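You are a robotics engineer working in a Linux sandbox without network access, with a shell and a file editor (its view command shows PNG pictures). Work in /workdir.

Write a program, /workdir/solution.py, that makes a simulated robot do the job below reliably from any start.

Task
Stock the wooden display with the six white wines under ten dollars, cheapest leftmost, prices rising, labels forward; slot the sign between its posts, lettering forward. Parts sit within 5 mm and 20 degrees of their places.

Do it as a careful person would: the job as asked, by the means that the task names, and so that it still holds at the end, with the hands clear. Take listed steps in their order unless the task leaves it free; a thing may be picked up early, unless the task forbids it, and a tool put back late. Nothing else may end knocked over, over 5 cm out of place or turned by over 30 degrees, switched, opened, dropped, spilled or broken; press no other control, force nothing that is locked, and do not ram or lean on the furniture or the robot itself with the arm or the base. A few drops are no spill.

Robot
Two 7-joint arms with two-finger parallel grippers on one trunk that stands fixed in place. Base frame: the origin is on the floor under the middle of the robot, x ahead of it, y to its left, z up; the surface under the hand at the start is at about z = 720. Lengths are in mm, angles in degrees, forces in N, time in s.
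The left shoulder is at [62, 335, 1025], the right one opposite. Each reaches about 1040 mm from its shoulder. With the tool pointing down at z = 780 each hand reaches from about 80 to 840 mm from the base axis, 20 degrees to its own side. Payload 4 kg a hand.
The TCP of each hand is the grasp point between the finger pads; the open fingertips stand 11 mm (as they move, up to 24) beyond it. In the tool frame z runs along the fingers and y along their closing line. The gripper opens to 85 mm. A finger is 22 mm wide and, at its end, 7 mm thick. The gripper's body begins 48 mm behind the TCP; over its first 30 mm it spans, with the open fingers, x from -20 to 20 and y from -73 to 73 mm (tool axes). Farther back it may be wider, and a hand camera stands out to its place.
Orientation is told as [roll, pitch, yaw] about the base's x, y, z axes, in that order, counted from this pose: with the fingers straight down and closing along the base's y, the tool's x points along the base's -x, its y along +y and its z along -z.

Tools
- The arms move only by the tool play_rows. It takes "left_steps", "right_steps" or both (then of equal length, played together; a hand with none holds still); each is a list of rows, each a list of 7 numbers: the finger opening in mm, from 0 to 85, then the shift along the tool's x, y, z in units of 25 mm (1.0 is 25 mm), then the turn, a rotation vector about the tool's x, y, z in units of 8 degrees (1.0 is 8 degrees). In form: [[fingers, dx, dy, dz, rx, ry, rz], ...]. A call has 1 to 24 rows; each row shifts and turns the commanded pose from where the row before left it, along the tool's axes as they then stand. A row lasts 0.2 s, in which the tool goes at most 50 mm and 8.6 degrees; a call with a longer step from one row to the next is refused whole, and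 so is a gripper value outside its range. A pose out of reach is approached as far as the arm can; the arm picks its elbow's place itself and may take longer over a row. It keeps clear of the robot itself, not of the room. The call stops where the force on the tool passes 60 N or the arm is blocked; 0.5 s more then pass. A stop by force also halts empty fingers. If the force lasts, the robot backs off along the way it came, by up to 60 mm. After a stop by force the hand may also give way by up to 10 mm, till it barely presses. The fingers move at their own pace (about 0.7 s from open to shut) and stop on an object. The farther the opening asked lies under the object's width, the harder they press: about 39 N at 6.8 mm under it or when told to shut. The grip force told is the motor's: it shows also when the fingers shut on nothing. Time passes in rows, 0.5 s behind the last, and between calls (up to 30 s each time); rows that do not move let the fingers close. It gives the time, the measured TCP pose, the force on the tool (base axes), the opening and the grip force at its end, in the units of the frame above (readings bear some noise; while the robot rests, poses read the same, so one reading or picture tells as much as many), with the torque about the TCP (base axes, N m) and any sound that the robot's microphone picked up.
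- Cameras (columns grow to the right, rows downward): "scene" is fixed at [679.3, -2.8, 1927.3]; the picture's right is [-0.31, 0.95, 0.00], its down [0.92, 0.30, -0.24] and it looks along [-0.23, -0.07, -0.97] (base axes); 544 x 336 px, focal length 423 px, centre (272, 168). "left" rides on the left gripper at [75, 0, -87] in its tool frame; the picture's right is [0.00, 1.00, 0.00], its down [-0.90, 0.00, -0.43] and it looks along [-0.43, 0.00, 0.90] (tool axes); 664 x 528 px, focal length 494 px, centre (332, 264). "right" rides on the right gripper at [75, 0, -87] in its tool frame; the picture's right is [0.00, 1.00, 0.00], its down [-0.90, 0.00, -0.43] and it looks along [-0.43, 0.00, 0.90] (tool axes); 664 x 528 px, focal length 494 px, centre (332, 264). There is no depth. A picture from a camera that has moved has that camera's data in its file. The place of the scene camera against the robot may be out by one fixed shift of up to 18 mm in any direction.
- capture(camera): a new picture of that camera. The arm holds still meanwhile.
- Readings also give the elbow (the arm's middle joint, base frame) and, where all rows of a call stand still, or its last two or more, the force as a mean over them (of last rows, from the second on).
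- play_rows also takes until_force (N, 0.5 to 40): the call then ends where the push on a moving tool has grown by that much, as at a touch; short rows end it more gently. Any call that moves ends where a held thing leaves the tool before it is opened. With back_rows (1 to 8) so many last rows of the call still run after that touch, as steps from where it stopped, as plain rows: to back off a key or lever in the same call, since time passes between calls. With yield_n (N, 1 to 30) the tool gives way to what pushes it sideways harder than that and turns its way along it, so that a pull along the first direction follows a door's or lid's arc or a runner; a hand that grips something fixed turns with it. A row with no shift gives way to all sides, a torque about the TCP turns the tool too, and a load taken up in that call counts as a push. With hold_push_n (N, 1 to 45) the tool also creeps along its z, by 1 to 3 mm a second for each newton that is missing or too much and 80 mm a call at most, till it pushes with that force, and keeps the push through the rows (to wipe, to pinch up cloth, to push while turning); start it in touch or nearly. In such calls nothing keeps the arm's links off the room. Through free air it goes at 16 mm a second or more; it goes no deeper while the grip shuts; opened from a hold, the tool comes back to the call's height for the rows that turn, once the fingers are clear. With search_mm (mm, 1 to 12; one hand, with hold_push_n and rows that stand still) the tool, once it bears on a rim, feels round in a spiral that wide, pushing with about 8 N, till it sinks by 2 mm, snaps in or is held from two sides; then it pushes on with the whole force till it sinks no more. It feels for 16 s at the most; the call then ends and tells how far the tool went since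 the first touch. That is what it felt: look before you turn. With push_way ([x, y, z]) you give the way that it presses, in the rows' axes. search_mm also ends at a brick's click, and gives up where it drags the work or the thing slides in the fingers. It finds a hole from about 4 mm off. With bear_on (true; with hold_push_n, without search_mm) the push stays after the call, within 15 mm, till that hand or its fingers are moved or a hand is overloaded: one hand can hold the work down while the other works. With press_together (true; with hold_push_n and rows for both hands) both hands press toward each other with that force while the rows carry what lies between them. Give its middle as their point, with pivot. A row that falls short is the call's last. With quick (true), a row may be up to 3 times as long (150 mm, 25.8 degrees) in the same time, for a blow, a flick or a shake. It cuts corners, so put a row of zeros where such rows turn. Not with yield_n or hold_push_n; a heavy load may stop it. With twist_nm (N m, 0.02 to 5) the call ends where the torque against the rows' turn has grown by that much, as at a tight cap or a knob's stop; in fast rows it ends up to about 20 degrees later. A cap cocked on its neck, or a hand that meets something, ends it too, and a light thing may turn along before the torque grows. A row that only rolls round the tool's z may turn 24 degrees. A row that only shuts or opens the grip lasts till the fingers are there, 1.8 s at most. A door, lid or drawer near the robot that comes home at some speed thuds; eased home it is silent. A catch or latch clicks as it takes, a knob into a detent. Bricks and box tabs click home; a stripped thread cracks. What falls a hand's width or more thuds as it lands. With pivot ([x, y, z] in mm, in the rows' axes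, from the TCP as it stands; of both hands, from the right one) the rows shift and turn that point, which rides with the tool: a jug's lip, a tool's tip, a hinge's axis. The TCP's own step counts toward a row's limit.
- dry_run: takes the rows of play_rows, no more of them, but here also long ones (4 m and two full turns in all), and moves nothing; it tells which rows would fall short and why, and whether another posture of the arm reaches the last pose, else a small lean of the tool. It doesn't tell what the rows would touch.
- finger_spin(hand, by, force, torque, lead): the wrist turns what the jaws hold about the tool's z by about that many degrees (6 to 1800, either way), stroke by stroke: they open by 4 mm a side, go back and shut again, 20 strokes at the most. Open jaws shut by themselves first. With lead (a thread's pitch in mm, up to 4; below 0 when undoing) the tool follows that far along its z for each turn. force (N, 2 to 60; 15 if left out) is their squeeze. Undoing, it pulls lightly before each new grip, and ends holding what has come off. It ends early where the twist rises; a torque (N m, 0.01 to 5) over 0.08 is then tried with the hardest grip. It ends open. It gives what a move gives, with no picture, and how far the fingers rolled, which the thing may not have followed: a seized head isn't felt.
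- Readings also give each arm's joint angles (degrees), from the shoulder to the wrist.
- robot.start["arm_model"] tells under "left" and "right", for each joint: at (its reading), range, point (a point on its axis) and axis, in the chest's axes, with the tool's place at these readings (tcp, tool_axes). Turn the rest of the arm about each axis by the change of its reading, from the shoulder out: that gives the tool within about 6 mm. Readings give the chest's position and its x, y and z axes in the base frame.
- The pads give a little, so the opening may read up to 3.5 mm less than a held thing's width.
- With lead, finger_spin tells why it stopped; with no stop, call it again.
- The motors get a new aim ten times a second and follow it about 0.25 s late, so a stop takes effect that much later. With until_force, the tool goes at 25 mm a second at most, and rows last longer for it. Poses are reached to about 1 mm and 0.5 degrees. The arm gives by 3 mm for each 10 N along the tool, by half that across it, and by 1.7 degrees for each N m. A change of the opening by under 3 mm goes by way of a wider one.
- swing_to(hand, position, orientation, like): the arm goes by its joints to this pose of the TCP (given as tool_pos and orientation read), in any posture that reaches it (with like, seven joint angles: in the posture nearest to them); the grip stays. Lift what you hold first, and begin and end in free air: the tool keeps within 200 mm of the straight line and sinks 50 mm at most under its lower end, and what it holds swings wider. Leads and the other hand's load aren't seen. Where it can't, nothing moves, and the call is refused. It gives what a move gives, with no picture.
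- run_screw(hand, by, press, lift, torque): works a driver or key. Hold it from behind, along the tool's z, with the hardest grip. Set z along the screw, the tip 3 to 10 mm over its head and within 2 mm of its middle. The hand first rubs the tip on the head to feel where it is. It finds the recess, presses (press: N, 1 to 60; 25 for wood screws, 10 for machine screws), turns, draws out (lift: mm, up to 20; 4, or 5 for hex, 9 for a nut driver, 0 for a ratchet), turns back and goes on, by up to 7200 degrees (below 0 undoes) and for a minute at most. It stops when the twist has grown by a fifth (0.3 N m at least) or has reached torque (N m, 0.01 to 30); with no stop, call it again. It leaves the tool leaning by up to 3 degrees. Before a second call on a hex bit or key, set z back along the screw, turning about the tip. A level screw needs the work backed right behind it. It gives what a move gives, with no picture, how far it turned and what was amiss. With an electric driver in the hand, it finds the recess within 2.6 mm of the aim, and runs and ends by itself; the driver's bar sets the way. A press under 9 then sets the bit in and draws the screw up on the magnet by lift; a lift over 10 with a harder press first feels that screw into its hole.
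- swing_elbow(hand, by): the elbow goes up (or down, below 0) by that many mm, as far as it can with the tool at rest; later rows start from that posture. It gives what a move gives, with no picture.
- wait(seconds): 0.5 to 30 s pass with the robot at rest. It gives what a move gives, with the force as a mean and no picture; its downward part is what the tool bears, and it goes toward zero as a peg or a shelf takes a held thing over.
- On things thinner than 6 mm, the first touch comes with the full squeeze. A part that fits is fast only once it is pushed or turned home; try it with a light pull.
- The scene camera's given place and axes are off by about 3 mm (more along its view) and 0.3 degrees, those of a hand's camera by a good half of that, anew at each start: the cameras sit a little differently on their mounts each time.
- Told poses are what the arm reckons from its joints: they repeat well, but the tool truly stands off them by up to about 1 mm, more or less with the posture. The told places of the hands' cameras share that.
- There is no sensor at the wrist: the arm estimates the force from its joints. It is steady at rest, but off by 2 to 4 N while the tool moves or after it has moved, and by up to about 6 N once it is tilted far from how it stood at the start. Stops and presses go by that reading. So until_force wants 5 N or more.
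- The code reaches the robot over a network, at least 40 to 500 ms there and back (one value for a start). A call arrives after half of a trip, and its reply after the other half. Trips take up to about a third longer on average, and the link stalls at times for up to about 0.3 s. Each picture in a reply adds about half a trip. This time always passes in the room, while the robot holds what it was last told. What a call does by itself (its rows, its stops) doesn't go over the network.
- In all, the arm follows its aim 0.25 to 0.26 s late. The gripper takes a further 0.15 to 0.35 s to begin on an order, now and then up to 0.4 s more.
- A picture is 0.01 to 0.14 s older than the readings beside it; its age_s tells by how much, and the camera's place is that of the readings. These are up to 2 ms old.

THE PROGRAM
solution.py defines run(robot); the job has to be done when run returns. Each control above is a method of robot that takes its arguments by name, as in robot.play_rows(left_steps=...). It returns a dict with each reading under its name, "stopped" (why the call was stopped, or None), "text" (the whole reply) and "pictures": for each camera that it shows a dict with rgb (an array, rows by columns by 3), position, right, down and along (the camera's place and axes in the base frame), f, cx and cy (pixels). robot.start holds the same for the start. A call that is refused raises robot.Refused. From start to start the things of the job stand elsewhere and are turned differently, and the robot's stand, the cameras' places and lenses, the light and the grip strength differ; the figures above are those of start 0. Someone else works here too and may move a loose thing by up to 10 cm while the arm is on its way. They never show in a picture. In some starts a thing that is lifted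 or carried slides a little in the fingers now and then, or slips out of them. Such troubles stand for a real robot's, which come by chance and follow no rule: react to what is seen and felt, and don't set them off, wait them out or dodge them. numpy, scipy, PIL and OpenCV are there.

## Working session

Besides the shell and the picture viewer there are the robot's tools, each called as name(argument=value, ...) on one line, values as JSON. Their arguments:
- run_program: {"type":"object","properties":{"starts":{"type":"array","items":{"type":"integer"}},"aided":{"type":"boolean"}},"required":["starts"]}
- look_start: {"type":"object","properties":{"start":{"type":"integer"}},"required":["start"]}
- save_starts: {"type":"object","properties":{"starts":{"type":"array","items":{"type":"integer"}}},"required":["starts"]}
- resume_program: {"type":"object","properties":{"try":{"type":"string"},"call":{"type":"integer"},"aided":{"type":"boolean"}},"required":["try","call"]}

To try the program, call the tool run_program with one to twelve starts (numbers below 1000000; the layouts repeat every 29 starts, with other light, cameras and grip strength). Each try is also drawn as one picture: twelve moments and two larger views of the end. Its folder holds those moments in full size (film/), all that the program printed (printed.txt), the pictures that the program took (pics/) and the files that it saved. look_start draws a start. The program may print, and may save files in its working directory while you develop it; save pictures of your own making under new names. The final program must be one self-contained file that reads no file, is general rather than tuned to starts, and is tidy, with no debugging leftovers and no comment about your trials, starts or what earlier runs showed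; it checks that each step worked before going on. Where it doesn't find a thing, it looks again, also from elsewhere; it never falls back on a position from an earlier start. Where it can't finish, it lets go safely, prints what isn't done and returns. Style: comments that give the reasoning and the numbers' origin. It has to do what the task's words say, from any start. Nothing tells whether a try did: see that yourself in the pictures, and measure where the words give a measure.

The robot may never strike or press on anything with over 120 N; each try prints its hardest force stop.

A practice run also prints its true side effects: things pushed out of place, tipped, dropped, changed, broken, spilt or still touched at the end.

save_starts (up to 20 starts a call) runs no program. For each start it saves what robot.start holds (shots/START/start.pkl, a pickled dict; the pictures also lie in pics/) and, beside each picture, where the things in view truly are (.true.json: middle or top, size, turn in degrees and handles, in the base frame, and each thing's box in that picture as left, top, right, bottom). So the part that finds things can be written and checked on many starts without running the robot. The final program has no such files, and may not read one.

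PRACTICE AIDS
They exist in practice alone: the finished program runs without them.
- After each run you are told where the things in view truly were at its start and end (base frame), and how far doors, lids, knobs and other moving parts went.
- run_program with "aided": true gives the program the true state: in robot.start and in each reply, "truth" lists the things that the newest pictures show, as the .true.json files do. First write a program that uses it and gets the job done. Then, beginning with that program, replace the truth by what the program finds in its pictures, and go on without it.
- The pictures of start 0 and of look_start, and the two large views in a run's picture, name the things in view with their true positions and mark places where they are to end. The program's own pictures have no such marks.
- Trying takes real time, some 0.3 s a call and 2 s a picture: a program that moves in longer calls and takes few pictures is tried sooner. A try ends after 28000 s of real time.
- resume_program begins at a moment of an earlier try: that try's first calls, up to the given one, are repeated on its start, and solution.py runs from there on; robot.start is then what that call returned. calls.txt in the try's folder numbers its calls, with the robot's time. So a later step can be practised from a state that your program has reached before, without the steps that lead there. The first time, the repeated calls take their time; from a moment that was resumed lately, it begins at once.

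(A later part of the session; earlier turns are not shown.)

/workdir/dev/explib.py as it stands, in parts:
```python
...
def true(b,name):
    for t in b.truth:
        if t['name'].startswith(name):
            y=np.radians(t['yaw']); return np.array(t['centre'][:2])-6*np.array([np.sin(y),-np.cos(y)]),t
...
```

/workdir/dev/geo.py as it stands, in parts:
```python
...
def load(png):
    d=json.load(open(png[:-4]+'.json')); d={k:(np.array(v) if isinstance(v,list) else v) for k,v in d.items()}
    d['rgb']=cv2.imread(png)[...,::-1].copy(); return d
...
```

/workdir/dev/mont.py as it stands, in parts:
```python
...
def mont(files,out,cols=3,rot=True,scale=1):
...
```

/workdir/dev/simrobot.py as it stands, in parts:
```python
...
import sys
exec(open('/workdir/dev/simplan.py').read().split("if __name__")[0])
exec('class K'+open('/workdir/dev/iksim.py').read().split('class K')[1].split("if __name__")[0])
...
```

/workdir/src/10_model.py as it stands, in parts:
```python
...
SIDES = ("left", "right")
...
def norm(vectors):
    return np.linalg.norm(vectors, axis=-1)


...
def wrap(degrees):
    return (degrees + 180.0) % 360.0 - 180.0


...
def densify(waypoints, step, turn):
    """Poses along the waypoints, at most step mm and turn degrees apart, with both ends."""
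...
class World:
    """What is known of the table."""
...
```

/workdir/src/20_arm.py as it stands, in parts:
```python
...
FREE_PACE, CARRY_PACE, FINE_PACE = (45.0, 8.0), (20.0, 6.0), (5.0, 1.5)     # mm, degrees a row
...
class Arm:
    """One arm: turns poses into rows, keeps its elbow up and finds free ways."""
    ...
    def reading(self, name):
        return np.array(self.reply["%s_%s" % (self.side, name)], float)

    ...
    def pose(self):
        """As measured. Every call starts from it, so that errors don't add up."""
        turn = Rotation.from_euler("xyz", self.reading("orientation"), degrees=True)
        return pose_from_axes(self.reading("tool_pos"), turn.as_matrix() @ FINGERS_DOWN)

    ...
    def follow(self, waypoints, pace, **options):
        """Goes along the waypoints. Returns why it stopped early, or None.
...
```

run_program(starts=[35,7,39,11,42,17,48,14], aided=true)

```text
start 35: the program ran to its end; ended at 225 s after 152 calls; force stops 0; side effects: none; picture: runs/015_start35/film.png
truly, at the start (base frame, mm): pinot gris bottle middle [412.0, 408.0, 868.0], turned 88.0 degrees; riesling bottle middle [481.0, -221.0, 868.0], turned -4.0 degrees; chenin blanc bottle middle [746.0, -237.0, 868.0], turned 104.0 degrees; chardonnay bottle middle [438.0, 156.0, 868.0], turned -12.0 degrees; sauvignon blanc bottle middle [736.0, 276.0, 868.0], turned -139.0 degrees; viognier bottle middle [639.0, -443.0, 868.0], turned -142.0 degrees; chalkboard sign middle [365.0, -85.0, 773.0], turned -90.0 degrees; merlot bottle middle [339.0, 293.0, 868.0], turned -76.0 degrees; muscadet bottle middle [339.0, -333.0, 868.0], turned -114.0 degrees
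truly, at the end (base frame, mm): pinot gris bottle middle [412.0, 408.0, 868.0], turned 88.0 degrees; riesling bottle middle [567.0, 51.0, 886.0], turned -90.0 degrees; chenin blanc bottle middle [746.0, -237.0, 868.0], turned 104.0 degrees; chardonnay bottle middle [516.0, -113.0, 873.0], turned -96.0 degrees; sauvignon blanc bottle middle [736.0, 276.0, 868.0], turned -139.0 degrees; viognier bottle middle [570.0, -309.0, 886.0], turned -90.0 degrees; chalkboard sign middle [365.0, -85.0, 773.0], turned -90.0 degrees; semillon bottle middle [530.0, 402.0, 868.0], turned -60.0 degrees; gamay bottle middle [340.0, -591.0, 868.0], turned -130.0 degrees
!! SLID chard carried dev [-47.9  15.1 -18.8] dyaw -7 tilt 18 z [750.0, 1062.0] 29.2 shot 40
!! CHANGED chard [ 575. -130.  738.] -180 -> [ 522. -114.  720.] 174 21 [717.0, 1029.0] shot 41
!! CHANGED chard [ 522. -114.  720.] 174 -> [ 522. -114.  720.] 174 21 [717.0, 1029.0] shot 42
!! CHANGED chard [ 522. -114.  720.] 174 -> [ 522. -114.  720.] 174 21 [717.0, 1029.0] shot 43
!! SLID chard grip dev [-0.   0.4  5. ] dyaw 0 tilt 21 z [717.0, 1029.0] 0.0 shot 44
!! LOST chard None 0.0
!! CHANGED chard [ 522. -114.  720.] 174 -> [ 522. -114.  720.] 174 21 [717.0, 1029.0] shot 45
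!! CHANGED chard [ 522. -114.  720.] 174 -> [ 522. -114.  720.] 174 21 [717.0, 1029.0] shot 46
!! CHANGED chard [ 522. -114.  720.] 174 -> [ 522. -114.  720.] 174 21 [717.0, 1029.0] shot 47

start 7: the program ran to its end; ended at 354 s after 231 calls; force stops 0; side effects: none; picture: runs/015_start7/film.png
truly, at the start (base frame, mm): pinot gris bottle middle [311.0, 469.0, 868.0], turned -27.0 degrees; riesling bottle middle [443.0, -556.0, 868.0], turned 26.0 degrees; chenin blanc bottle middle [442.0, -428.0, 868.0], turned 139.0 degrees; chardonnay bottle middle [423.0, 44.0, 868.0], turned 89.0 degrees; sauvignon blanc bottle middle [750.0, 282.0, 868.0], turned 11.0 degrees; viognier bottle middle [651.0, -437.0, 868.0], turned 100.0 degrees; chalkboard sign middle [315.0, -35.0, 773.0], turned -90.0 degrees; merlot bottle middle [289.0, 343.0, 868.0], turned -76.0 degrees; semillon bottle middle [480.0, 452.0, 868.0], turned -60.0 degrees; muscadet bottle middle [289.0, -283.0, 868.0], turned -114.0 degrees
truly, at the end (base frame, mm): pinot gris bottle middle [520.0, 190.0, 886.0], turned -90.0 degrees; riesling bottle middle [519.0, 98.0, 886.0], turned -90.0 degrees; chenin blanc bottle middle [521.0, 10.0, 886.0], turned -96.0 degrees; chardonnay bottle middle [519.0, -81.0, 886.0], turned -90.0 degrees; sauvignon blanc bottle middle [520.0, -171.0, 886.0], turned -90.0 degrees; viognier bottle middle [517.0, -259.0, 886.0], turned -89.0 degrees; chalkboard sign middle [315.0, -35.0, 773.0], turned -90.0 degrees; semillon bottle middle [480.0, 452.0, 868.0], turned -60.0 degrees; merlot bottle middle [289.0, 343.0, 868.0], turned -76.0 degrees
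!! SLID cheni carried dev [ 1.1 -1.  -6.7] dyaw -6 tilt 0 z [770.0, 1067.0] 29.3 shot 50
left 0 [4, 0, 0, 2, 0, 0]

start 39: the program ran to its end; ended at 424 s after 237 calls; force stops 0; side effects: none; picture: runs/015_start39/film.png
truly, at the start (base frame, mm): pinot gris bottle middle [344.0, 582.0, 868.0], turned 4.0 degrees; riesling bottle middle [516.0, -272.0, 868.0], turned 67.0 degrees; chenin blanc bottle middle [657.0, -425.0, 868.0], turned 137.0 degrees; chardonnay bottle middle [467.0, 335.0, 868.0], turned 50.0 degrees; sauvignon blanc bottle middle [759.0, 376.0, 868.0], turned -167.0 degrees; viognier bottle middle [341.0, -310.0, 868.0], turned -131.0 degrees; chalkboard sign middle [365.0, 65.0, 773.0], turned -90.0 degrees; muscadet bottle middle [339.0, -183.0, 868.0], turned -114.0 degrees; merlot bottle middle [339.0, 443.0, 868.0], turned -76.0 degrees
truly, at the end (base frame, mm): pinot gris bottle middle [570.0, 290.0, 886.0], turned -90.0 degrees; riesling bottle middle [570.0, 201.0, 886.0], turned -89.0 degrees; chenin blanc bottle middle [567.0, 111.0, 886.0], turned -90.0 degrees; chardonnay bottle middle [569.0, 21.0, 886.0], turned -90.0 degrees; sauvignon blanc bottle middle [569.0, -71.0, 886.0], turned -89.0 degrees; viognier bottle middle [570.0, -162.0, 886.0], turned -90.0 degrees; chalkboard sign middle [365.0, 65.0, 773.0], turned -90.0 degrees; merlot bottle middle [339.0, 443.0, 868.0], turned -76.0 degrees; semillon bottle middle [530.0, 552.0, 868.0], turned -60.0 degrees; gamay bottle middle [340.0, -441.0, 868.0], turned -130.0 degrees
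!! SLID riesl carried dev [ 2.4  0.9 -1.9] dyaw -0 tilt 0 z [773.0, 1069.0] 28.9 shot 51
!! SLID cheni carried dev [1.9 2.  6.2] dyaw -0 tilt 0 z [776.0, 1073.0] 29.2 shot 61
left 0 [0, 0, 0, 0, 1, 0, 1]

start 11: the program ran to its end; ended at 386 s after 210 calls; force stops 0; side effects: none; picture: runs/015_start11/film.png
truly, at the start (base frame, mm): pinot gris bottle middle [419.0, 297.0, 868.0], turned 78.0 degrees; riesling bottle middle [485.0, -340.0, 868.0], turned -154.0 degrees; chenin blanc bottle middle [793.0, -336.0, 868.0], turned -94.0 degrees; chardonnay bottle middle [452.0, 125.0, 868.0], turned 118.0 degrees; sauvignon blanc bottle middle [683.0, 386.0, 868.0], turned 24.0 degrees; viognier bottle middle [343.0, -311.0, 868.0], turned -12.0 degrees; chalkboard sign middle [365.0, 65.0, 773.0], turned -90.0 degrees; muscadet bottle middle [339.0, -183.0, 868.0], turned -114.0 degrees; merlot bottle middle [339.0, 443.0, 868.0], turned -76.0 degrees
truly, at the end (base frame, mm): pinot gris bottle middle [569.0, 291.0, 886.0], turned -90.0 degrees; riesling bottle middle [570.0, 201.0, 886.0], turned -89.0 degrees; chenin blanc bottle middle [569.0, 111.0, 886.0], turned -90.0 degrees; chardonnay bottle middle [571.0, 20.0, 886.0], turned -89.0 degrees; sauvignon blanc bottle middle [571.0, -69.0, 886.0], turned -90.0 degrees; viognier bottle middle [570.0, -159.0, 886.0], turned -90.0 degrees; chalkboard sign middle [365.0, 65.0, 773.0], turned -90.0 degrees; merlot bottle middle [339.0, 443.0, 868.0], turned -76.0 degrees; semillon bottle middle [530.0, 552.0, 868.0], turned -60.0 degrees; gamay bottle middle [340.0, -441.0, 868.0], turned -130.0 degrees
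left 0 [0, 0, 0, 0, 0, 0]

start 42: the program ran to its end; ended at 410 s after 200 calls; force stops 0; side effects: none; picture: runs/015_start42/film.png
truly, at the start (base frame, mm): pinot gris bottle middle [360.0, 452.0, 868.0], turned -179.0 degrees; riesling bottle middle [722.0, -358.0, 868.0], turned -106.0 degrees; chenin blanc bottle middle [432.0, -530.0, 868.0], turned -178.0 degrees; chardonnay bottle middle [398.0, -40.0, 868.0], turned -105.0 degrees; sauvignon blanc bottle middle [662.0, 179.0, 868.0], turned -96.0 degrees; viognier bottle middle [556.0, -418.0, 868.0], turned 25.0 degrees; chalkboard sign middle [315.0, -35.0, 773.0], turned -90.0 degrees; muscadet bottle middle [289.0, -283.0, 868.0], turned -114.0 degrees; merlot bottle middle [289.0, 343.0, 868.0], turned -76.0 degrees; semillon bottle middle [480.0, 452.0, 868.0], turned -60.0 degrees
truly, at the end (base frame, mm): pinot gris bottle middle [519.0, 191.0, 886.0], turned -90.0 degrees; riesling bottle middle [519.0, 102.0, 886.0], turned -90.0 degrees; chenin blanc bottle middle [518.0, 10.0, 886.0], turned -90.0 degrees; chardonnay bottle middle [521.0, -79.0, 886.0], turned -90.0 degrees; sauvignon blanc bottle middle [518.0, -169.0, 886.0], turned -90.0 degrees; viognier bottle middle [521.0, -260.0, 886.0], turned -90.0 degrees; chalkboard sign middle [315.0, -35.0, 773.0], turned -90.0 degrees; semillon bottle middle [480.0, 452.0, 868.0], turned -60.0 degrees; merlot bottle middle [289.0, 343.0, 868.0], turned -76.0 degrees
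left 0 [0, 0, 0, 0, 0, 0]

start 17: the program ran to its end; ended at 442 s after 225 calls; force stops 0; side effects: none; picture: runs/015_start17/film.png
truly, at the start (base frame, mm): pinot gris bottle middle [351.0, 454.0, 868.0], turned 180.0 degrees; riesling bottle middle [673.0, -444.0, 868.0], turned -8.0 degrees; chenin blanc bottle middle [555.0, -489.0, 868.0], turned -166.0 degrees; chardonnay bottle middle [458.0, 71.0, 868.0], turned 26.0 degrees; sauvignon blanc bottle middle [790.0, 422.0, 868.0], turned 81.0 degrees; viognier bottle middle [324.0, -409.0, 868.0], turned -12.0 degrees; chalkboard sign middle [365.0, -35.0, 773.0], turned -90.0 degrees; muscadet bottle middle [339.0, -283.0, 868.0], turned -114.0 degrees; merlot bottle middle [339.0, 343.0, 868.0], turned -76.0 degrees
truly, at the end (base frame, mm): pinot gris bottle middle [571.0, 190.0, 886.0], turned -90.0 degrees; riesling bottle middle [571.0, 99.0, 886.0], turned -90.0 degrees; chenin blanc bottle middle [570.0, 10.0, 886.0], turned -90.0 degrees; chardonnay bottle middle [570.0, -81.0, 886.0], turned -90.0 degrees; sauvignon blanc bottle middle [569.0, -170.0, 886.0], turned -90.0 degrees; viognier bottle middle [570.0, -259.0, 886.0], turned -90.0 degrees; chalkboard sign middle [365.0, -35.0, 773.0], turned -90.0 degrees; merlot bottle middle [339.0, 343.0, 868.0], turned -76.0 degrees; semillon bottle middle [530.0, 452.0, 868.0], turned -60.0 degrees; gamay bottle middle [340.0, -541.0, 868.0], turned -130.0 degrees
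left 0 [0, 0, 0, 0, 0, 0, 0]

start 48: the program ran to its end; ended at 380 s after 212 calls; force stops 0; side effects: none; picture: runs/015_start48/film.png
truly, at the start (base frame, mm): pinot gris bottle middle [395.0, 578.0, 868.0], turned 128.0 degrees; riesling bottle middle [718.0, -178.0, 868.0], turned -110.0 degrees; chenin blanc bottle middle [749.0, -398.0, 868.0], turned -79.0 degrees; chardonnay bottle middle [436.0, 45.0, 868.0], turned 177.0 degrees; sauvignon blanc bottle middle [498.0, 383.0, 868.0], turned -22.0 degrees; viognier bottle middle [556.0, -412.0, 868.0], turned -74.0 degrees; chalkboard sign middle [365.0, 65.0, 773.0], turned -90.0 degrees; muscadet bottle middle [339.0, -183.0, 868.0], turned -114.0 degrees
truly, at the end (base frame, mm): pinot gris bottle middle [567.0, 289.0, 886.0], turned -90.0 degrees; riesling bottle middle [569.0, 200.0, 886.0], turned -91.0 degrees; chenin blanc bottle middle [569.0, 109.0, 886.0], turned -90.0 degrees; chardonnay bottle middle [568.0, 19.0, 886.0], turned -90.0 degrees; sauvignon blanc bottle middle [569.0, -70.0, 886.0], turned -89.0 degrees; viognier bottle middle [567.0, -160.0, 886.0], turned -90.0 degrees; chalkboard sign middle [365.0, 65.0, 773.0], turned -90.0 degrees; merlot bottle middle [339.0, 443.0, 868.0], turned -76.0 degrees; semillon bottle middle [530.0, 552.0, 868.0], turned -60.0 degrees; gamay bottle middle [340.0, -441.0, 868.0], turned -130.0 degrees
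left 0 [0, 1, 0, 0, 0, 1]

start 14: the program ran to its end; ended at 365 s after 227 calls; force stops 0; side effects: none; picture: runs/015_start14/film.png
truly, at the start (base frame, mm): pinot gris bottle middle [305.0, 672.0, 868.0], turned -8.0 degrees; riesling bottle middle [548.0, -183.0, 868.0], turned 134.0 degrees; chenin blanc bottle middle [333.0, -207.0, 868.0], turned 132.0 degrees; chardonnay bottle middle [351.0, 418.0, 868.0], turned 120.0 degrees; sauvignon blanc bottle middle [673.0, 336.0, 868.0], turned 146.0 degrees; viognier bottle middle [679.0, -306.0, 868.0], turned -168.0 degrees; chalkboard sign middle [315.0, 165.0, 773.0], turned -90.0 degrees; muscadet bottle middle [289.0, -83.0, 868.0], turned -114.0 degrees; merlot bottle middle [289.0, 543.0, 868.0], turned -76.0 degrees; semillon bottle middle [480.0, 652.0, 868.0], turned -60.0 degrees
truly, at the end (base frame, mm): pinot gris bottle middle [520.0, 392.0, 886.0], turned -93.0 degrees; riesling bottle middle [518.0, 301.0, 886.0], turned -90.0 degrees; chenin blanc bottle middle [519.0, 208.0, 886.0], turned -90.0 degrees; chardonnay bottle middle [517.0, 120.0, 886.0], turned -93.0 degrees; sauvignon blanc bottle middle [520.0, 30.0, 886.0], turned -87.0 degrees; viognier bottle middle [519.0, -61.0, 886.0], turned -90.0 degrees; chalkboard sign middle [315.0, 165.0, 773.0], turned -90.0 degrees; semillon bottle middle [480.0, 652.0, 868.0], turned -60.0 degrees; merlot bottle middle [289.0, 543.0, 868.0], turned -76.0 degrees
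!! SLID viogn carried dev [ -4.6 -93.4 -60.2] dyaw -15 tilt 0 z [720.0, 1016.0] 0.0 shot 31
!! LOST viogn stopped in row 7 (right hand): the held thing left the tool; the commanded pose is now the measured one 0.0
!! CHANGED viogn [ 680. -312.  720.] 102 -> [ 685. -301.  720.] 101 0 [720.0, 1016.0] shot 32
!! SLID pinot carried dev [ 0.   1.1 -7. ] dyaw -3 tilt 0 z [770.0, 1066.0] 29.1 shot 48
!! SLID sauvi carried dev [ 1.2  0.7 -5.1] dyaw 3 tilt 0 z [770.0, 1066.0] 29.6 shot 68
left 0 [0, 0, 0, 0, 0, 0, 0]
```

```bash
cd /workdir; grep -A12 '^chard' runs/015_start35/log.txt | head -14 | cut -c1-200; grep -A5 '^viogn' runs/015_start14/log.txt | head -7 | cut -c1-220;  grep -i -E 'sound|thud|heard' runs/015_start14/log.txt; python - <<'EOF'
import pickle,glob,sys
sys.path.insert(0,'dev'); from mont import mont
for d,ks in (('runs/015_start35',(39,40,41,47)),('runs/015_start14',(30,31,32))):
    P=sorted(glob.glob(d+'/pics/*.png'))[3:]; S=pickle.load(open(d+'/shots.pkl','rb')); print(len(P),len(S),[S[k-1][:2] for k in ks])
P=sorted(glob.glob('runs/015_start35/pics/*.png'))[3:]
mont([P[k-1] for k in (39,40,41,47)],'tmp/m.png',4,rot=False,scale=0.7)
EOF
```

```text
chard right [439. 162. 983.  60.  15.   0.] -> [ 575. -130. 1039.  -18.   15.    0.]
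   grip t 193.7 gap 30.3 Fz -0.9 el 21 [47. -8.] dev [ 0.9 -0.5 -0. ] dyaw 0 tilt 0 z [720.0, 1016.0] 
   lift t 196.4 gap 29.6 Fz -13.8 el 19 [47. -8.]  
   carried t 201.5 gap 29.2 Fz -12.2 el 29 [37. 16.] dev [-47.9  15.1 -18.8] dyaw -7 tilt 18 z [750.0, 1062.0] 
   try [0. 0.] [-0.6 -2.5] [4.6 0.3] 741.2
   down t 204.9 gap 29.2 Fz -11.7 el 31 [37. 16.]  
!! CHANGED chard [ 575. -130.  738.] -180 -> [ 522. -114.  720.] 174 21 [717.0, 1029.0] shot 41
chard right [ 522. -114.  983.    0.    0.    0.] -> [ 575. -130. 1039.    6.    0.    0.]
!! CHANGED chard [ 522. -114.  720.] 174 -> [ 522. -114.  720.] 174 21 [717.0, 1029.0] shot 42
!! CHANGED chard [ 522. -114.  720.] 174 -> [ 522. -114.  720.] 174 21 [717.0, 1029.0] shot 43
   grip t 215.4 gap 0.0 Fz -1.2 el 16 [30.  8.] dev [-0.   0.4  5. ] dyaw 0 tilt 21 z [717.0, 1029.0] 
time_s: 215.4
left_tool_pos: [449.6, 331.8, 1250.7]
left_orientation: [-0.3, 25.2, 179.9]
viogn right [ 680. -312.  983.    0.   15.    0.] -> [ 525.  -60. 1039.   78.   15.    0.]
   grip t 137.1 gap 29.6 Fz 0.1 el 65 [18. 29.] dev [0. 0. 0.] dyaw 0 tilt 0 z [720.0, 1016.0] 
   lift t 139.0 gap 29.6 Fz -4.5 el 61 [17. 30.]  
   carried t 140.9 gap 0.0 Fz -0.1 el 52 [23. 26.] dev [ -4.6 -93.4 -60.2] dyaw -15 tilt 0 z [720.0, 1016.0] stopped in row 7 (right hand): the held thing left the tool; the commanded pose is now the measured one
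time_s: 140.9
left_tool_pos: [450.1, 533.0, 1249.7]
--
47 47 [('right', 'grip chard'), ('right', 'carried chard'), ('right', 'post chard'), ('scene', 'lost')]
73 73 [('right', 'grip viogn'), ('right', 'carried viogn'), ('right', 'lost')]
```

View /workdir/tmp/m.png

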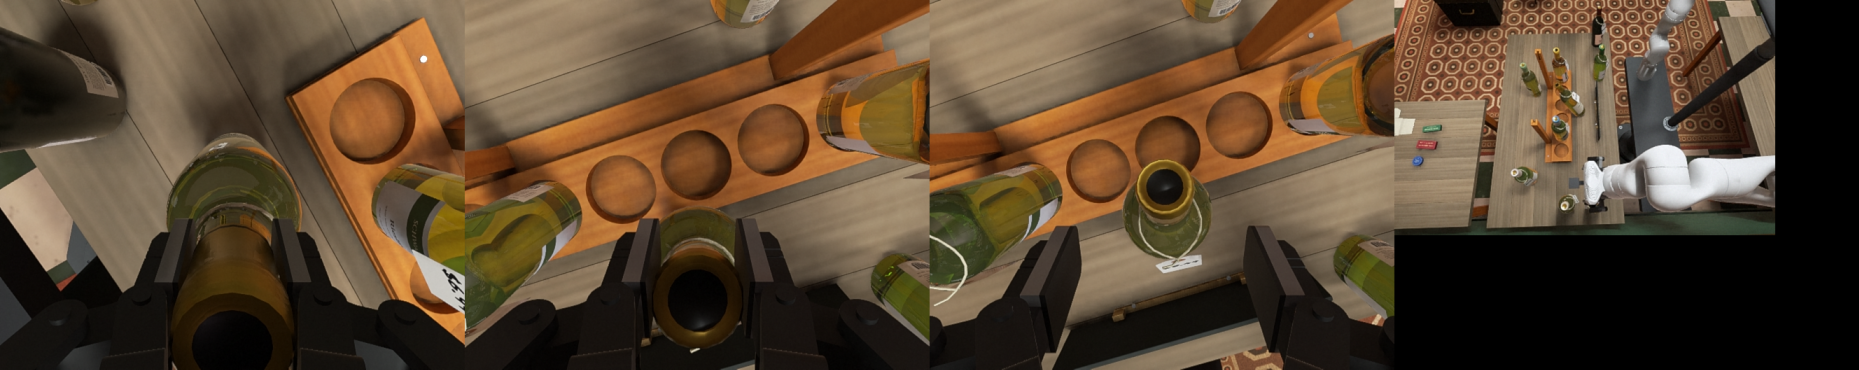

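```bash
cd /workdir; awk '$2>192 && $2<206' runs/015_start35/calls.txt; grep -A4 '^cheni' runs/015_start39/log.txt | cut -c1-150; cat > dev/t_x.py <<'EOF'

def run(robot):
    import pickle
    robot.start['arm_model']=pickle.load(open('/workdir/shots/6/start.pkl','rb'))['arm_model']
    w=World(); A=[Arm(robot,s,w) for s in SIDES]; A[0].other,A[1].other=A[1],A[0]; a=A[1]; a.opening=0
    p=a.pose; print(p.round())
    for q in densify([p,[450,-100,1039,-10,15,0],[450,100,1039,40,15,0]],40,12)[1:]:
        a.follow([q],CARRY_PACE); t=[t for t in robot.capture(camera='right')['truth'] if t['name'][:5]=='chard'][0]
        print(a.reply['time_s'],a.reading('finger_gap'),a.reading('ft_force')[2],(t['centre']-a.pose[:3]).round(),t['tilt'],t['foot_top_z'],round(wrap(t['yaw']-a.pose[3])),a.reply['stopped'])
EOF
cat src/10_model.py src/20_arm.py dev/t_x.py > solution.py
```

```text
128 193.7 s play_rows
129 193.8 s capture
130 196.4 s play_rows
131 200.3 s play_rows
132 201.5 s play_rows
133 201.7 s capture
134 202.6 s play_rows
135 204.9 s play_rows
cheni right [ 653. -429.  983.  -25.    0.    0.] -> [ 653. -429. 1039.   18.    0.    0.]
   grip t 339.4 gap 29.6 Fz 0.4 el 34 [-2. 18.] dev [0.1 0.2 0. ] dyaw 0 tilt 0 z [720.0, 1016.0] 
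   lift t 341.8 gap 29.6 Fz -12.3 el 29 [-3. 18.]  
   carried t 344.9 gap 29.6 Fz -11.5 el 13 [-6.  9.] dev [-0.2 -0.7 -0.7] dyaw -0 tilt 0 z [777.0, 1074.0] 
   try [0. 0.] [-0.3 -0.7] [-0.6  0. ] 719.9
--
cheni right [ 653. -429.  983.  -90.   45.    0.] -> [ 5.750e+02  1.100e+02  1.039e+03 -1.000e+00  4.500e+01  0.000e+00]
   grip t 366.7 gap 29.6 Fz 0.8 el 48 [21. 20.] dev [-0.1 -0.6 -0. ] dyaw 0 tilt 0 z [720.0, 1016.0] 
   lift t 368.9 gap 29.6 Fz -12.1 el 44 [20. 21.]  
   carried t 388.6 gap 29.2 Fz -16.2 el 48 [68. 21.] dev [1.9 2.  6.2] dyaw -0 tilt 0 z [776.0, 1073.0] 
   try [0. 0.] [1.  1.9] [0.6 4.1] 759.3
```

resume_program(try="015_start35", call=129, aided=true)

```text
start 35: the program ran to its end; ended at 210 s after 24 calls; force stops 0; side effects: deal wine is still touched; picture: runs/016_start35/film.png
truly, at the start (base frame, mm): pinot gris bottle middle [412.0, 408.0, 868.0], turned 88.0 degrees; riesling bottle middle [481.0, -221.0, 868.0], turned -4.0 degrees; chenin blanc bottle middle [746.0, -237.0, 868.0], turned 104.0 degrees; chardonnay bottle middle [438.0, 156.0, 868.0], turned -12.0 degrees; sauvignon blanc bottle middle [736.0, 276.0, 868.0], turned -139.0 degrees; viognier bottle middle [639.0, -443.0, 868.0], turned -142.0 degrees; chalkboard sign middle [365.0, -85.0, 773.0], turned -90.0 degrees; merlot bottle middle [339.0, 293.0, 868.0], turned -76.0 degrees; muscadet bottle middle [339.0, -333.0, 868.0], turned -114.0 degrees
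truly, at the end (base frame, mm): pinot gris bottle middle [412.0, 408.0, 868.0], turned 88.0 degrees; riesling bottle middle [567.0, 51.0, 886.0], turned -90.0 degrees; chenin blanc bottle middle [746.0, -237.0, 868.0], turned 104.0 degrees; chardonnay bottle middle [447.0, 95.0, 914.0], turned -32.0 degrees; sauvignon blanc bottle middle [736.0, 276.0, 868.0], turned -139.0 degrees; viognier bottle middle [570.0, -309.0, 886.0], turned -90.0 degrees; chalkboard sign middle [365.0, -85.0, 773.0], turned -90.0 degrees; merlot bottle middle [339.0, 293.0, 868.0], turned -76.0 degrees; semillon bottle middle [530.0, 402.0, 868.0], turned -60.0 degrees
[439. 162. 983.  60.  15.   0.]
194.9 30.3 -12.4 [  -3.   -6. -116.] 0 [720.0, 1016.0] -72 None
196.3 29.6 -12.6 [  -3.   -3. -123.] 2 [731.0, 1030.0] -72 None
197.6 29.6 -12.2 [  -4.   -4. -124.] 2 [735.0, 1034.0] -73 None
199.0 29.6 -13.2 [  -5.   -2. -124.] 1 [742.0, 1040.0] -72 None
200.3 29.6 -13.4 [  -6.   -4. -125.] 1 [750.0, 1048.0] -72 None
201.7 29.6 -13.3 [  -6.   -0. -124.] 1 [759.0, 1057.0] -72 None
202.9 29.6 -13.6 [  -6.   -1. -124.] 1 [766.0, 1065.0] -72 None
204.4 29.6 -12.3 [  -6.   -2. -124.] 1 [765.0, 1063.0] -72 None
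205.7 29.6 -13.5 [  -4.   -2. -124.] 2 [765.0, 1064.0] -73 None
207.1 29.6 -14.4 [  -4.   -3. -124.] 2 [766.0, 1065.0] -73 None
208.5 29.6 -12.7 [  -4.   -4. -124.] 1 [766.0, 1064.0] -73 None
209.9 29.6 -14.6 [  -3.   -4. -125.] 2 [764.0, 1063.0] -72 None
```

```bash
cd /workdir; cat > dev/data.py <<'EOF'
import pickle,glob,sys,json,numpy as np,cv2
sys.path.insert(0,'/workdir/dev')
from geo import load
def runs(pat='01[1245]'): return [d for d in sorted(glob.glob(f'/workdir/runs/{pat}_start*')) if glob.glob(d+'/shots.pkl')]
def shots(d,tags=None):
    P=sorted(glob.glob(d+'/pics/*.png'))[3:]; S=pickle.load(open(d+'/shots.pkl','rb')); out=[]
    for f,(cam,tag,truth,arms) in zip(P,S):
        if tags is None or tag.split()[0] in tags:
            p=load(f); p.update(cam=cam,tag=tag,truth={t['name'][:5]:t for t in truth},arms=arms,file=f); out.append(p)
    return out
EOF
python - <<'EOF'
import sys; sys.path.insert(0,'/workdir/dev')
from data import *
for d in runs():
    S=pickle.load(open(d+'/shots.pkl','rb')); T={}
    for c in ('scene','left','right'):
        pass
    n=int(d.split('start')[1])%29; ref={}
    for c in ('scene','left','right'):
        for t in json.load(open(f'/workdir/shots/{n}/pics/000_{c}.true.json'))['things']: ref[t['name'][:5]]=t
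    gripped=set(); ch=set()
    for cam,tag,truth,_ in S:
        if tag.startswith('grip'): gripped.add(tag[5:])
        for t in truth:
            k=t['name'][:5]; r=ref.setdefault(k,t)
            if k not in gripped and np.linalg.norm(np.subtract(r['centre'],t['centre']))>1.5: ch.add((k,tag))
    print(d[-11:],len(S),ch,end='; ')
print(S[0][2][0])
EOF
```

```text
011_start10 21 set(); 011_start11 20 set(); 011_start16 20 set(); /011_start5 20 set(); /011_start6 18 set(); /011_start7 18 set(); 012_start16 56 set(); /014_start5 66 set(); 015_start11 61 set(); 015_start14 73 set(); 015_start17 64 set(); 015_start35 47 set(); 015_start39 66 set(); 015_start42 59 set(); 015_start48 61 set(); /015_start7 60 set(); {'name': 'pinot gris bottle', 'centre': [311.0, 469.0, 868.0], 'size': [75.0, 87.0, 296.0], 'yaw': -27.0, 'tilt': 0, 'foot_top_z': [720.0, 1016.0]}
```

```bash
cd /workdir; ls; ls src dev; wc -l src/* dev/*; cat build_aided.sh
```

```text
build_aided.sh
dev
pics
runs
shots
solution.py
src
start0
tmp
dev:
__pycache__
aided_job.py
both.sh
data.py
explib.py
geo.py
iksim.py
mont.py
simplan.py
simrobot.py
t_block.py
t_elbow.py
t_x.py

src:
10_model.py
20_arm.py
30_plan.py
35_views.py
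    297 src/10_model.py
    157 src/20_arm.py
    202 src/30_plan.py
     62 src/35_views.py
      0 dev/__pycache__
    104 dev/aided_job.py
      2 dev/both.sh
     10 dev/data.py
     52 dev/explib.py
     24 dev/geo.py
     30 dev/iksim.py
     11 dev/mont.py
     44 dev/simplan.py
     79 dev/simrobot.py
     17 dev/t_block.py
     21 dev/t_elbow.py
      9 dev/t_x.py
   1121 total
cat src/10_model.py src/20_arm.py src/30_plan.py src/35_views.py dev/aided_job.py > solution.pywc: dev/__pycache__: Is a directory
```

```bash
cd /workdir; cat src/10_model.py
```

```text
import itertools
from dataclasses import dataclass, field

import cv2
import numpy as np
from scipy import ndimage, optimize, sparse
from scipy.sparse.csgraph import dijkstra
from scipy.spatial import Delaunay
from scipy.spatial.transform import Rotation

# ---------------------------------------------------------------------------------------------
# The things of the job. Sizes (mm) are measured on the things themselves; places never are.
# ---------------------------------------------------------------------------------------------

TABLE_Z = 720.0
BOTTLE_HEIGHT, BODY_RADIUS, SHOULDER_HEIGHT = 296.0, 37.5, 215.0
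BOTTLE_WEIGHT = 12.7                    # N
TAG_REACH = 53.0                        # the tag's lower corners, from the bottle's axis
POCKET_COUNT, POCKET_PITCH, POCKET_RADIUS = 6, 90.0, 40.0
RIM_Z, POCKET_FLOOR_Z = 760.0, 738.0
DISPLAY_BOX = (-60.0, 100.0, 288.0)     # front, back and half length, from the pockets' middle
POST_BACK, POST_SIDE, POST_TOP_Z, SLOT_FLOOR_Z = 78.0, 171.0, 1100.0, 1043.0
WALL_SIDE = 612.0                       # the table ends at a wall, this far left of the display
SIGN_LENGTH, SIGN_HEIGHT, SIGN_THICKNESS, SIGN_STAND_Z = 340.0, 95.0, 6.0, 726.0

UP = np.array([0.0, 0.0, 1.0])
SIDES = ("left", "right")


class Trouble(Exception):
    """A step could not be done; the message says which."""


def norm(vectors):
    return np.linalg.norm(vectors, axis=-1)


def unit(vectors):
    return vectors / np.maximum(norm(vectors), 1e-9)[..., None]


def wrap(degrees):
    return (degrees + 180.0) % 360.0 - 180.0


def level(degrees):
    """Horizontal unit vector(s) with that bearing."""
    angle = np.radians(degrees)
    return np.stack([np.cos(angle), np.sin(angle), np.zeros_like(angle)], -1)


def bearing(vectors):
    return np.degrees(np.arctan2(vectors[..., 1], vectors[..., 0]))


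@dataclass(eq=False)
class Bottle:
    foot: np.ndarray                    # middle of its underside
    facing: float = None                # bearing of its label, and of the tag that hangs over it
    white: bool = None
    price: int = None                   # cents
    sights: list = field(default_factory=list)      # (picture, foot) since it was last moved

    @property
    def top(self):
        return self.foot + BOTTLE_HEIGHT * UP

    @property
    def in_pocket(self):
        return self.foot[2] == POCKET_FLOOR_Z

    def cylinders(self):
        """Body, neck and tag as (x, y, radius, top); a tag not yet found may hang on any side."""
        x, y, z = self.foot
        neck = [(x, y, 17, z + BOTTLE_HEIGHT)]
        if self.facing is None:
            return neck + [(x, y, TAG_REACH, z + SHOULDER_HEIGHT)]
        tag = [(*half[:2], 11, z + SHOULDER_HEIGHT) for half in tag_middles(self.foot, self.facing)]
        return neck + [(x, y, BODY_RADIUS, z + SHOULDER_HEIGHT)] + tag

    def __str__(self):
        price = "" if self.price is None else " for $%.2f" % (self.price / 100)
        return "the bottle%s at (%.0f, %.0f)" % (price, *self.foot[:2])


@dataclass
class Frame:
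    """Place of the display or the sign: the first axis runs to its back, the second to its left."""
    origin: np.ndarray
    yaw: float

    def at(self, back, left, height=0.0):
        back, left, height = (np.asarray(a, float)[..., None] for a in (back, left, height))
        return self.origin + back * level(self.yaw) + left * level(self.yaw + 90) + height * UP

    def local(self, points):
        offsets = points - self.origin
        return offsets @ level(self.yaw), offsets @ level(self.yaw + 90)


def pocket_left(index):
    """How far left of the display's middle a pocket lies; 0 is the leftmost, seen from the front."""
    return ((POCKET_COUNT - 1) / 2 - index) * POCKET_PITCH


# ---------------------------------------------------------------------------------------------
# Arm and hand. A pose is (x, y, z, heading, tilt, bank): the fingers lean from straight down
# toward the heading by the tilt, with the camera on their upper side, and the bank rolls all that
# about the heading. With no bank the fingers close along a level line, as an upright neck wants.
# ---------------------------------------------------------------------------------------------

UPPER_ARM, FOREARM, HAND = 420.8, 314.3, 309.5      # link lengths, from the robot's arm model
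ARM_WEIGHTS = np.array([19.6, 19.6, 9.8])           # N: such an arm, lumped at elbow, wrist, hand
SHOULDER_TORQUE = 34.9                  # N m; with these weights the shoulder stalls at 35.4
CAMERA_IN_TOOL = np.array([75.0, 0.0, -87.0])
CAMERA_SQUINT = 25.6                    # degrees between the camera's view and the fingers
FINGERS_DOWN = np.diag([-1.0, 1.0, -1.0])           # tool axes at the orientation [0, 0, 0]
OPEN, NECK_OPENING, NECK_WIDTH = 85.0, 62.0, 30.0   # 62 leaves 16 mm on each side of a neck


def make_pose(position, heading, tilt, bank=0.0):
    position = np.asarray(position, float)
    return np.stack(np.broadcast_arrays(*np.moveaxis(position, -1, 0), heading, tilt, bank), -1)


def tool_axes(poses):
    """The tool's x, y and z as the columns of a matrix, for each pose."""
    tilt, bank = np.radians(poses[..., 4:5]), np.radians(poses[..., 5:6])
    ahead, left = level(poses[..., 3]), level(poses[..., 3] + 90)
    up = UP * np.cos(bank) - left * np.sin(bank)
    x = ahead * np.cos(tilt) + up * np.sin(tilt)
    z = ahead * np.sin(tilt) - up * np.cos(tilt)
    return np.stack([x, np.cross(z, x), z], -1)


def pose_from_axes(position, axes):
    closing = axes[:, 1]
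    ahead = level(bearing(closing) + 90)
    up = np.cross(closing, ahead)
    tilt = np.degrees(np.arctan2(axes[:, 2] @ ahead, -axes[:, 2] @ up))
    return make_pose(position, bearing(ahead), tilt, -np.degrees(np.arcsin(closing[2])))


def shifted(poses, by):
    return poses + np.concatenate([by, np.zeros_like(by)], -1)


def backed_off(poses, distance):
    return shifted(poses, -distance * tool_axes(poses)[..., 2])


def camera_pose(eye, heading, slant):
    """Pose with the camera at eye, looking toward the heading, slant degrees off straight down."""
    pose = make_pose(eye, heading, slant + CAMERA_SQUINT)
    return shifted(pose, -tool_axes(pose) @ CAMERA_IN_TOOL)


def densify(waypoints, step, turn):
    """Poses along the waypoints, at most step mm and turn degrees apart, with both ends."""
    waypoints = np.asarray(waypoints, float)
    moves = np.diff(waypoints, axis=0)
    lengths = np.maximum(norm(moves[:, :3]) / step, norm(moves[:, 3:]) / turn)
    along = np.concatenate([[0.0], np.cumsum(lengths + 1e-6)])
    wanted = np.linspace(0.0, along[-1], int(np.ceil(along[-1])) + 1)
    return np.stack([np.interp(wanted, along, column) for column in waypoints.T], -1)


def turn_between(start, end, axis):
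    return np.degrees(np.arctan2(np.sum(np.cross(start, end) * axis, -1), np.sum(start * end, -1)))


def posture(shoulder, poses, load=0.0):
    """Elbow, wrist and ease of the arm with its elbow up, which is the posture that it is kept in.

    The ease is the room, in degrees, to the nearest limit. The limits lie 4 to 15 degrees inside
    the joints' ranges, and keep off the straight arm, the straight wrist and the spot over the
    shoulder, where joints would have to spin. Spare torque counts 4 degrees for each N m.
    """
    axes = tool_axes(poses)
    wrist = poses[..., :3] - HAND * axes[..., 2]
    span = wrist - shoulder
    distance, outward = norm(span), norm(span[..., :2])
    cosine = (UPPER_ARM ** 2 + distance ** 2 - FOREARM ** 2) / (2 * UPPER_ARM * distance)
    rise = (np.arctan2(span[..., 2], outward) + np.arccos(np.clip(cosine, -1, 1)))[..., None]
    upper = level(bearing(span)) * np.cos(rise) + UP * np.sin(rise)
    elbow = shoulder + UPPER_ARM * upper
    fore = unit(wrist - elbow)
    hinge = unit(np.cross(fore, axes[..., 2]))
    elbow_bend = np.degrees(np.arccos(np.clip(np.sum(upper * fore, -1), -1, 1)))
    wrist_bend = turn_between(fore, axes[..., 2], hinge)
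    forearm_roll = turn_between(level(bearing(span) + 90), hinge, fore)
    hand_roll = turn_between(hinge, -axes[..., 1], axes[..., 2])
    weights = zip((elbow, wrist, poses[..., :3]), ARM_WEIGHTS + [0, 0, load])
    torque = sum(weight * np.sum((place - shoulder) * level(bearing(span)), -1) / 1000
                 for place, weight in weights)
    ease = np.min([elbow_bend - 14, 138 - elbow_bend, wrist_bend - 10, 113 - wrist_bend,
                   125 - abs(forearm_roll), 160 - abs(hand_roll), 100 - abs(bearing(span)),
                   (outward - 110) / 3, 4 * (SHOULDER_TORQUE - torque)], 0)
    return elbow, wrist, ease


def hand_balls(opening):
    """Balls (x, y, z, radius in the tool frame) that cover fingers, body, camera and wrist."""
    half = opening / 2
    pairs = [(0, half + 5, 14, 13), (0, half + 8, -6, 14), (0, half + 18, -28, 18),
             (0, 36 + half / 2, -48, 19), (0, 36 + half / 2, -70, 19), (0, 16, -68, 22),
             (58, 24, -146, 24)]
    middle = [(0, 0, -115, 42), (0, 0, -160, 44), (0, 0, -205, 44), (0, 0, -255, 50),
              (0, 0, -HAND, 56), (81, 0, -97, 24), (-42, 0, -89, 19), (-42, 0, -110, 19)]
    return np.array(pairs + [(x, -y, z, r) for x, y, z, r in pairs] + middle, float)


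def arm_balls(shoulder, poses, opening, load=0.0):
    """Centres (pose, ball, 3) and radii of the balls that cover hand and forearm; and the ease.

    The balls grow toward the elbow, which strays by up to 70 mm between two corrections.
    """
    elbow, wrist, ease = posture(shoulder, poses, load)
    balls = hand_balls(opening)
    hand = poses[..., None, :3] + balls[:, :3] @ np.swapaxes(tool_axes(poses), -1, -2)
    shares = np.array([0.25, 0.5, 0.75, 1.0])[:, None]
    fore = wrist[..., None, :] + shares * (elbow - wrist)[..., None, :]
    return np.concatenate([hand, fore], -2), np.r_[balls[:, 3], 55, 70, 90, 125], ease


def tag_middles(feet, facing):
    """The two halves of a tag, seen from above: 44 mm out from the axis, 11 mm to each side."""
    return np.stack([feet + 44 * level(facing) + side * level(facing + 90) for side in (-11, 11)], -2)


class Obstacles:
    """What hand and load must miss: upright cylinders (x, y, radius, top), the wall, balls."""

    def __init__(self, cylinders, wall, balls=None):
        self.cylinders = np.reshape(cylinders, (-1, 4))
        self.wall, self.balls = wall, balls

    def room(self, centres, radii):
        """The least clearance of each set of balls."""
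        x, y, radius, top = self.cylinders[self.cylinders[:, 3] > (centres[..., 2] - radii).min(initial=1e4) - 25].T
        aside = np.hypot(centres[..., 0:1] - x, centres[..., 1:2] - y) - radius
        above = centres[..., 2:3] - top
        gap = np.where(above > 0, np.hypot(np.maximum(aside, 0), above), aside)
        gap = np.minimum(gap.min(-1, initial=1e3), self.wall - centres[..., 1])
        gap = np.minimum(gap, centres[..., 2] - TABLE_Z)
        if self.balls is not None:
            apart = norm(centres[..., None, :] - self.balls[0]) - self.balls[1]
            gap = np.minimum(gap, apart.min(-1))
        return (gap - radii).min(-1)

    def room_beside(self, points, radius):
        """Clearance, seen from above, of discs at these points from all that is taller."""
        x, y, own_radius, top = self.cylinders.T
        aside = np.hypot(points[..., 0:1] - x, points[..., 1:2] - y) - own_radius
        aside = np.where(top + 10 > points[..., 2:3], aside, 1e3)
        return np.minimum(aside.min(-1, initial=1e3), self.wall - points[..., 1]) - radius


class World:
    """What is known of the table."""

    def __init__(self):
        self.bottles, self.display, self.sign = [], None, None
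        self.table = None               # hull of the places where things were seen to stand

    @property
    def wall(self):
        """Its y. Until the display is found, as near as leaves room for the robot's trunk."""
        return 520.0 if self.display is None else self.display.origin[1] + WALL_SIDE

    def pocket(self, index):
        return self.display.at(0, pocket_left(index), POCKET_FLOOR_Z)

    def off_display(self, points):
        """Distance from the display's outline, seen from above; 0 over it."""
        back, left = self.display.local(points)
        front_edge, back_edge, half = DISPLAY_BOX
        return np.hypot(back - np.clip(back, front_edge, back_edge), np.maximum(abs(left) - half, 0))

    def note_table(self):
        """The table is convex, so it lies under the hull of all that stands on it."""
        front_edge, back_edge, half = DISPLAY_BOX
        corners = self.display.at([front_edge, back_edge] * 2, [half, half, -half, -half])
        self.table = Delaunay(np.array([b.foot for b in self.bottles] + list(corners))[:, :2])

    def obstacles(self, without=None, more=(), balls=None):
        cylinders = [*more] + [part for bottle in self.bottles if bottle is not without
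                               for part in bottle.cylinders()]
        if self.sign is not None and self.sign is not without:
            top = self.sign.origin[2] + SIGN_HEIGHT
            ends = SIGN_LENGTH / 2 - 5
            cylinders += [(*p[:2], 9, top) for p in self.sign.at(0, np.linspace(-ends, ends, 16))]
        if self.display is not None:
            cylinders += [(*p[:2], 18, POST_TOP_Z)
                          for p in self.display.at(POST_BACK, [POST_SIDE, -POST_SIDE])]
        return Obstacles(cylinders, self.wall, balls)
```

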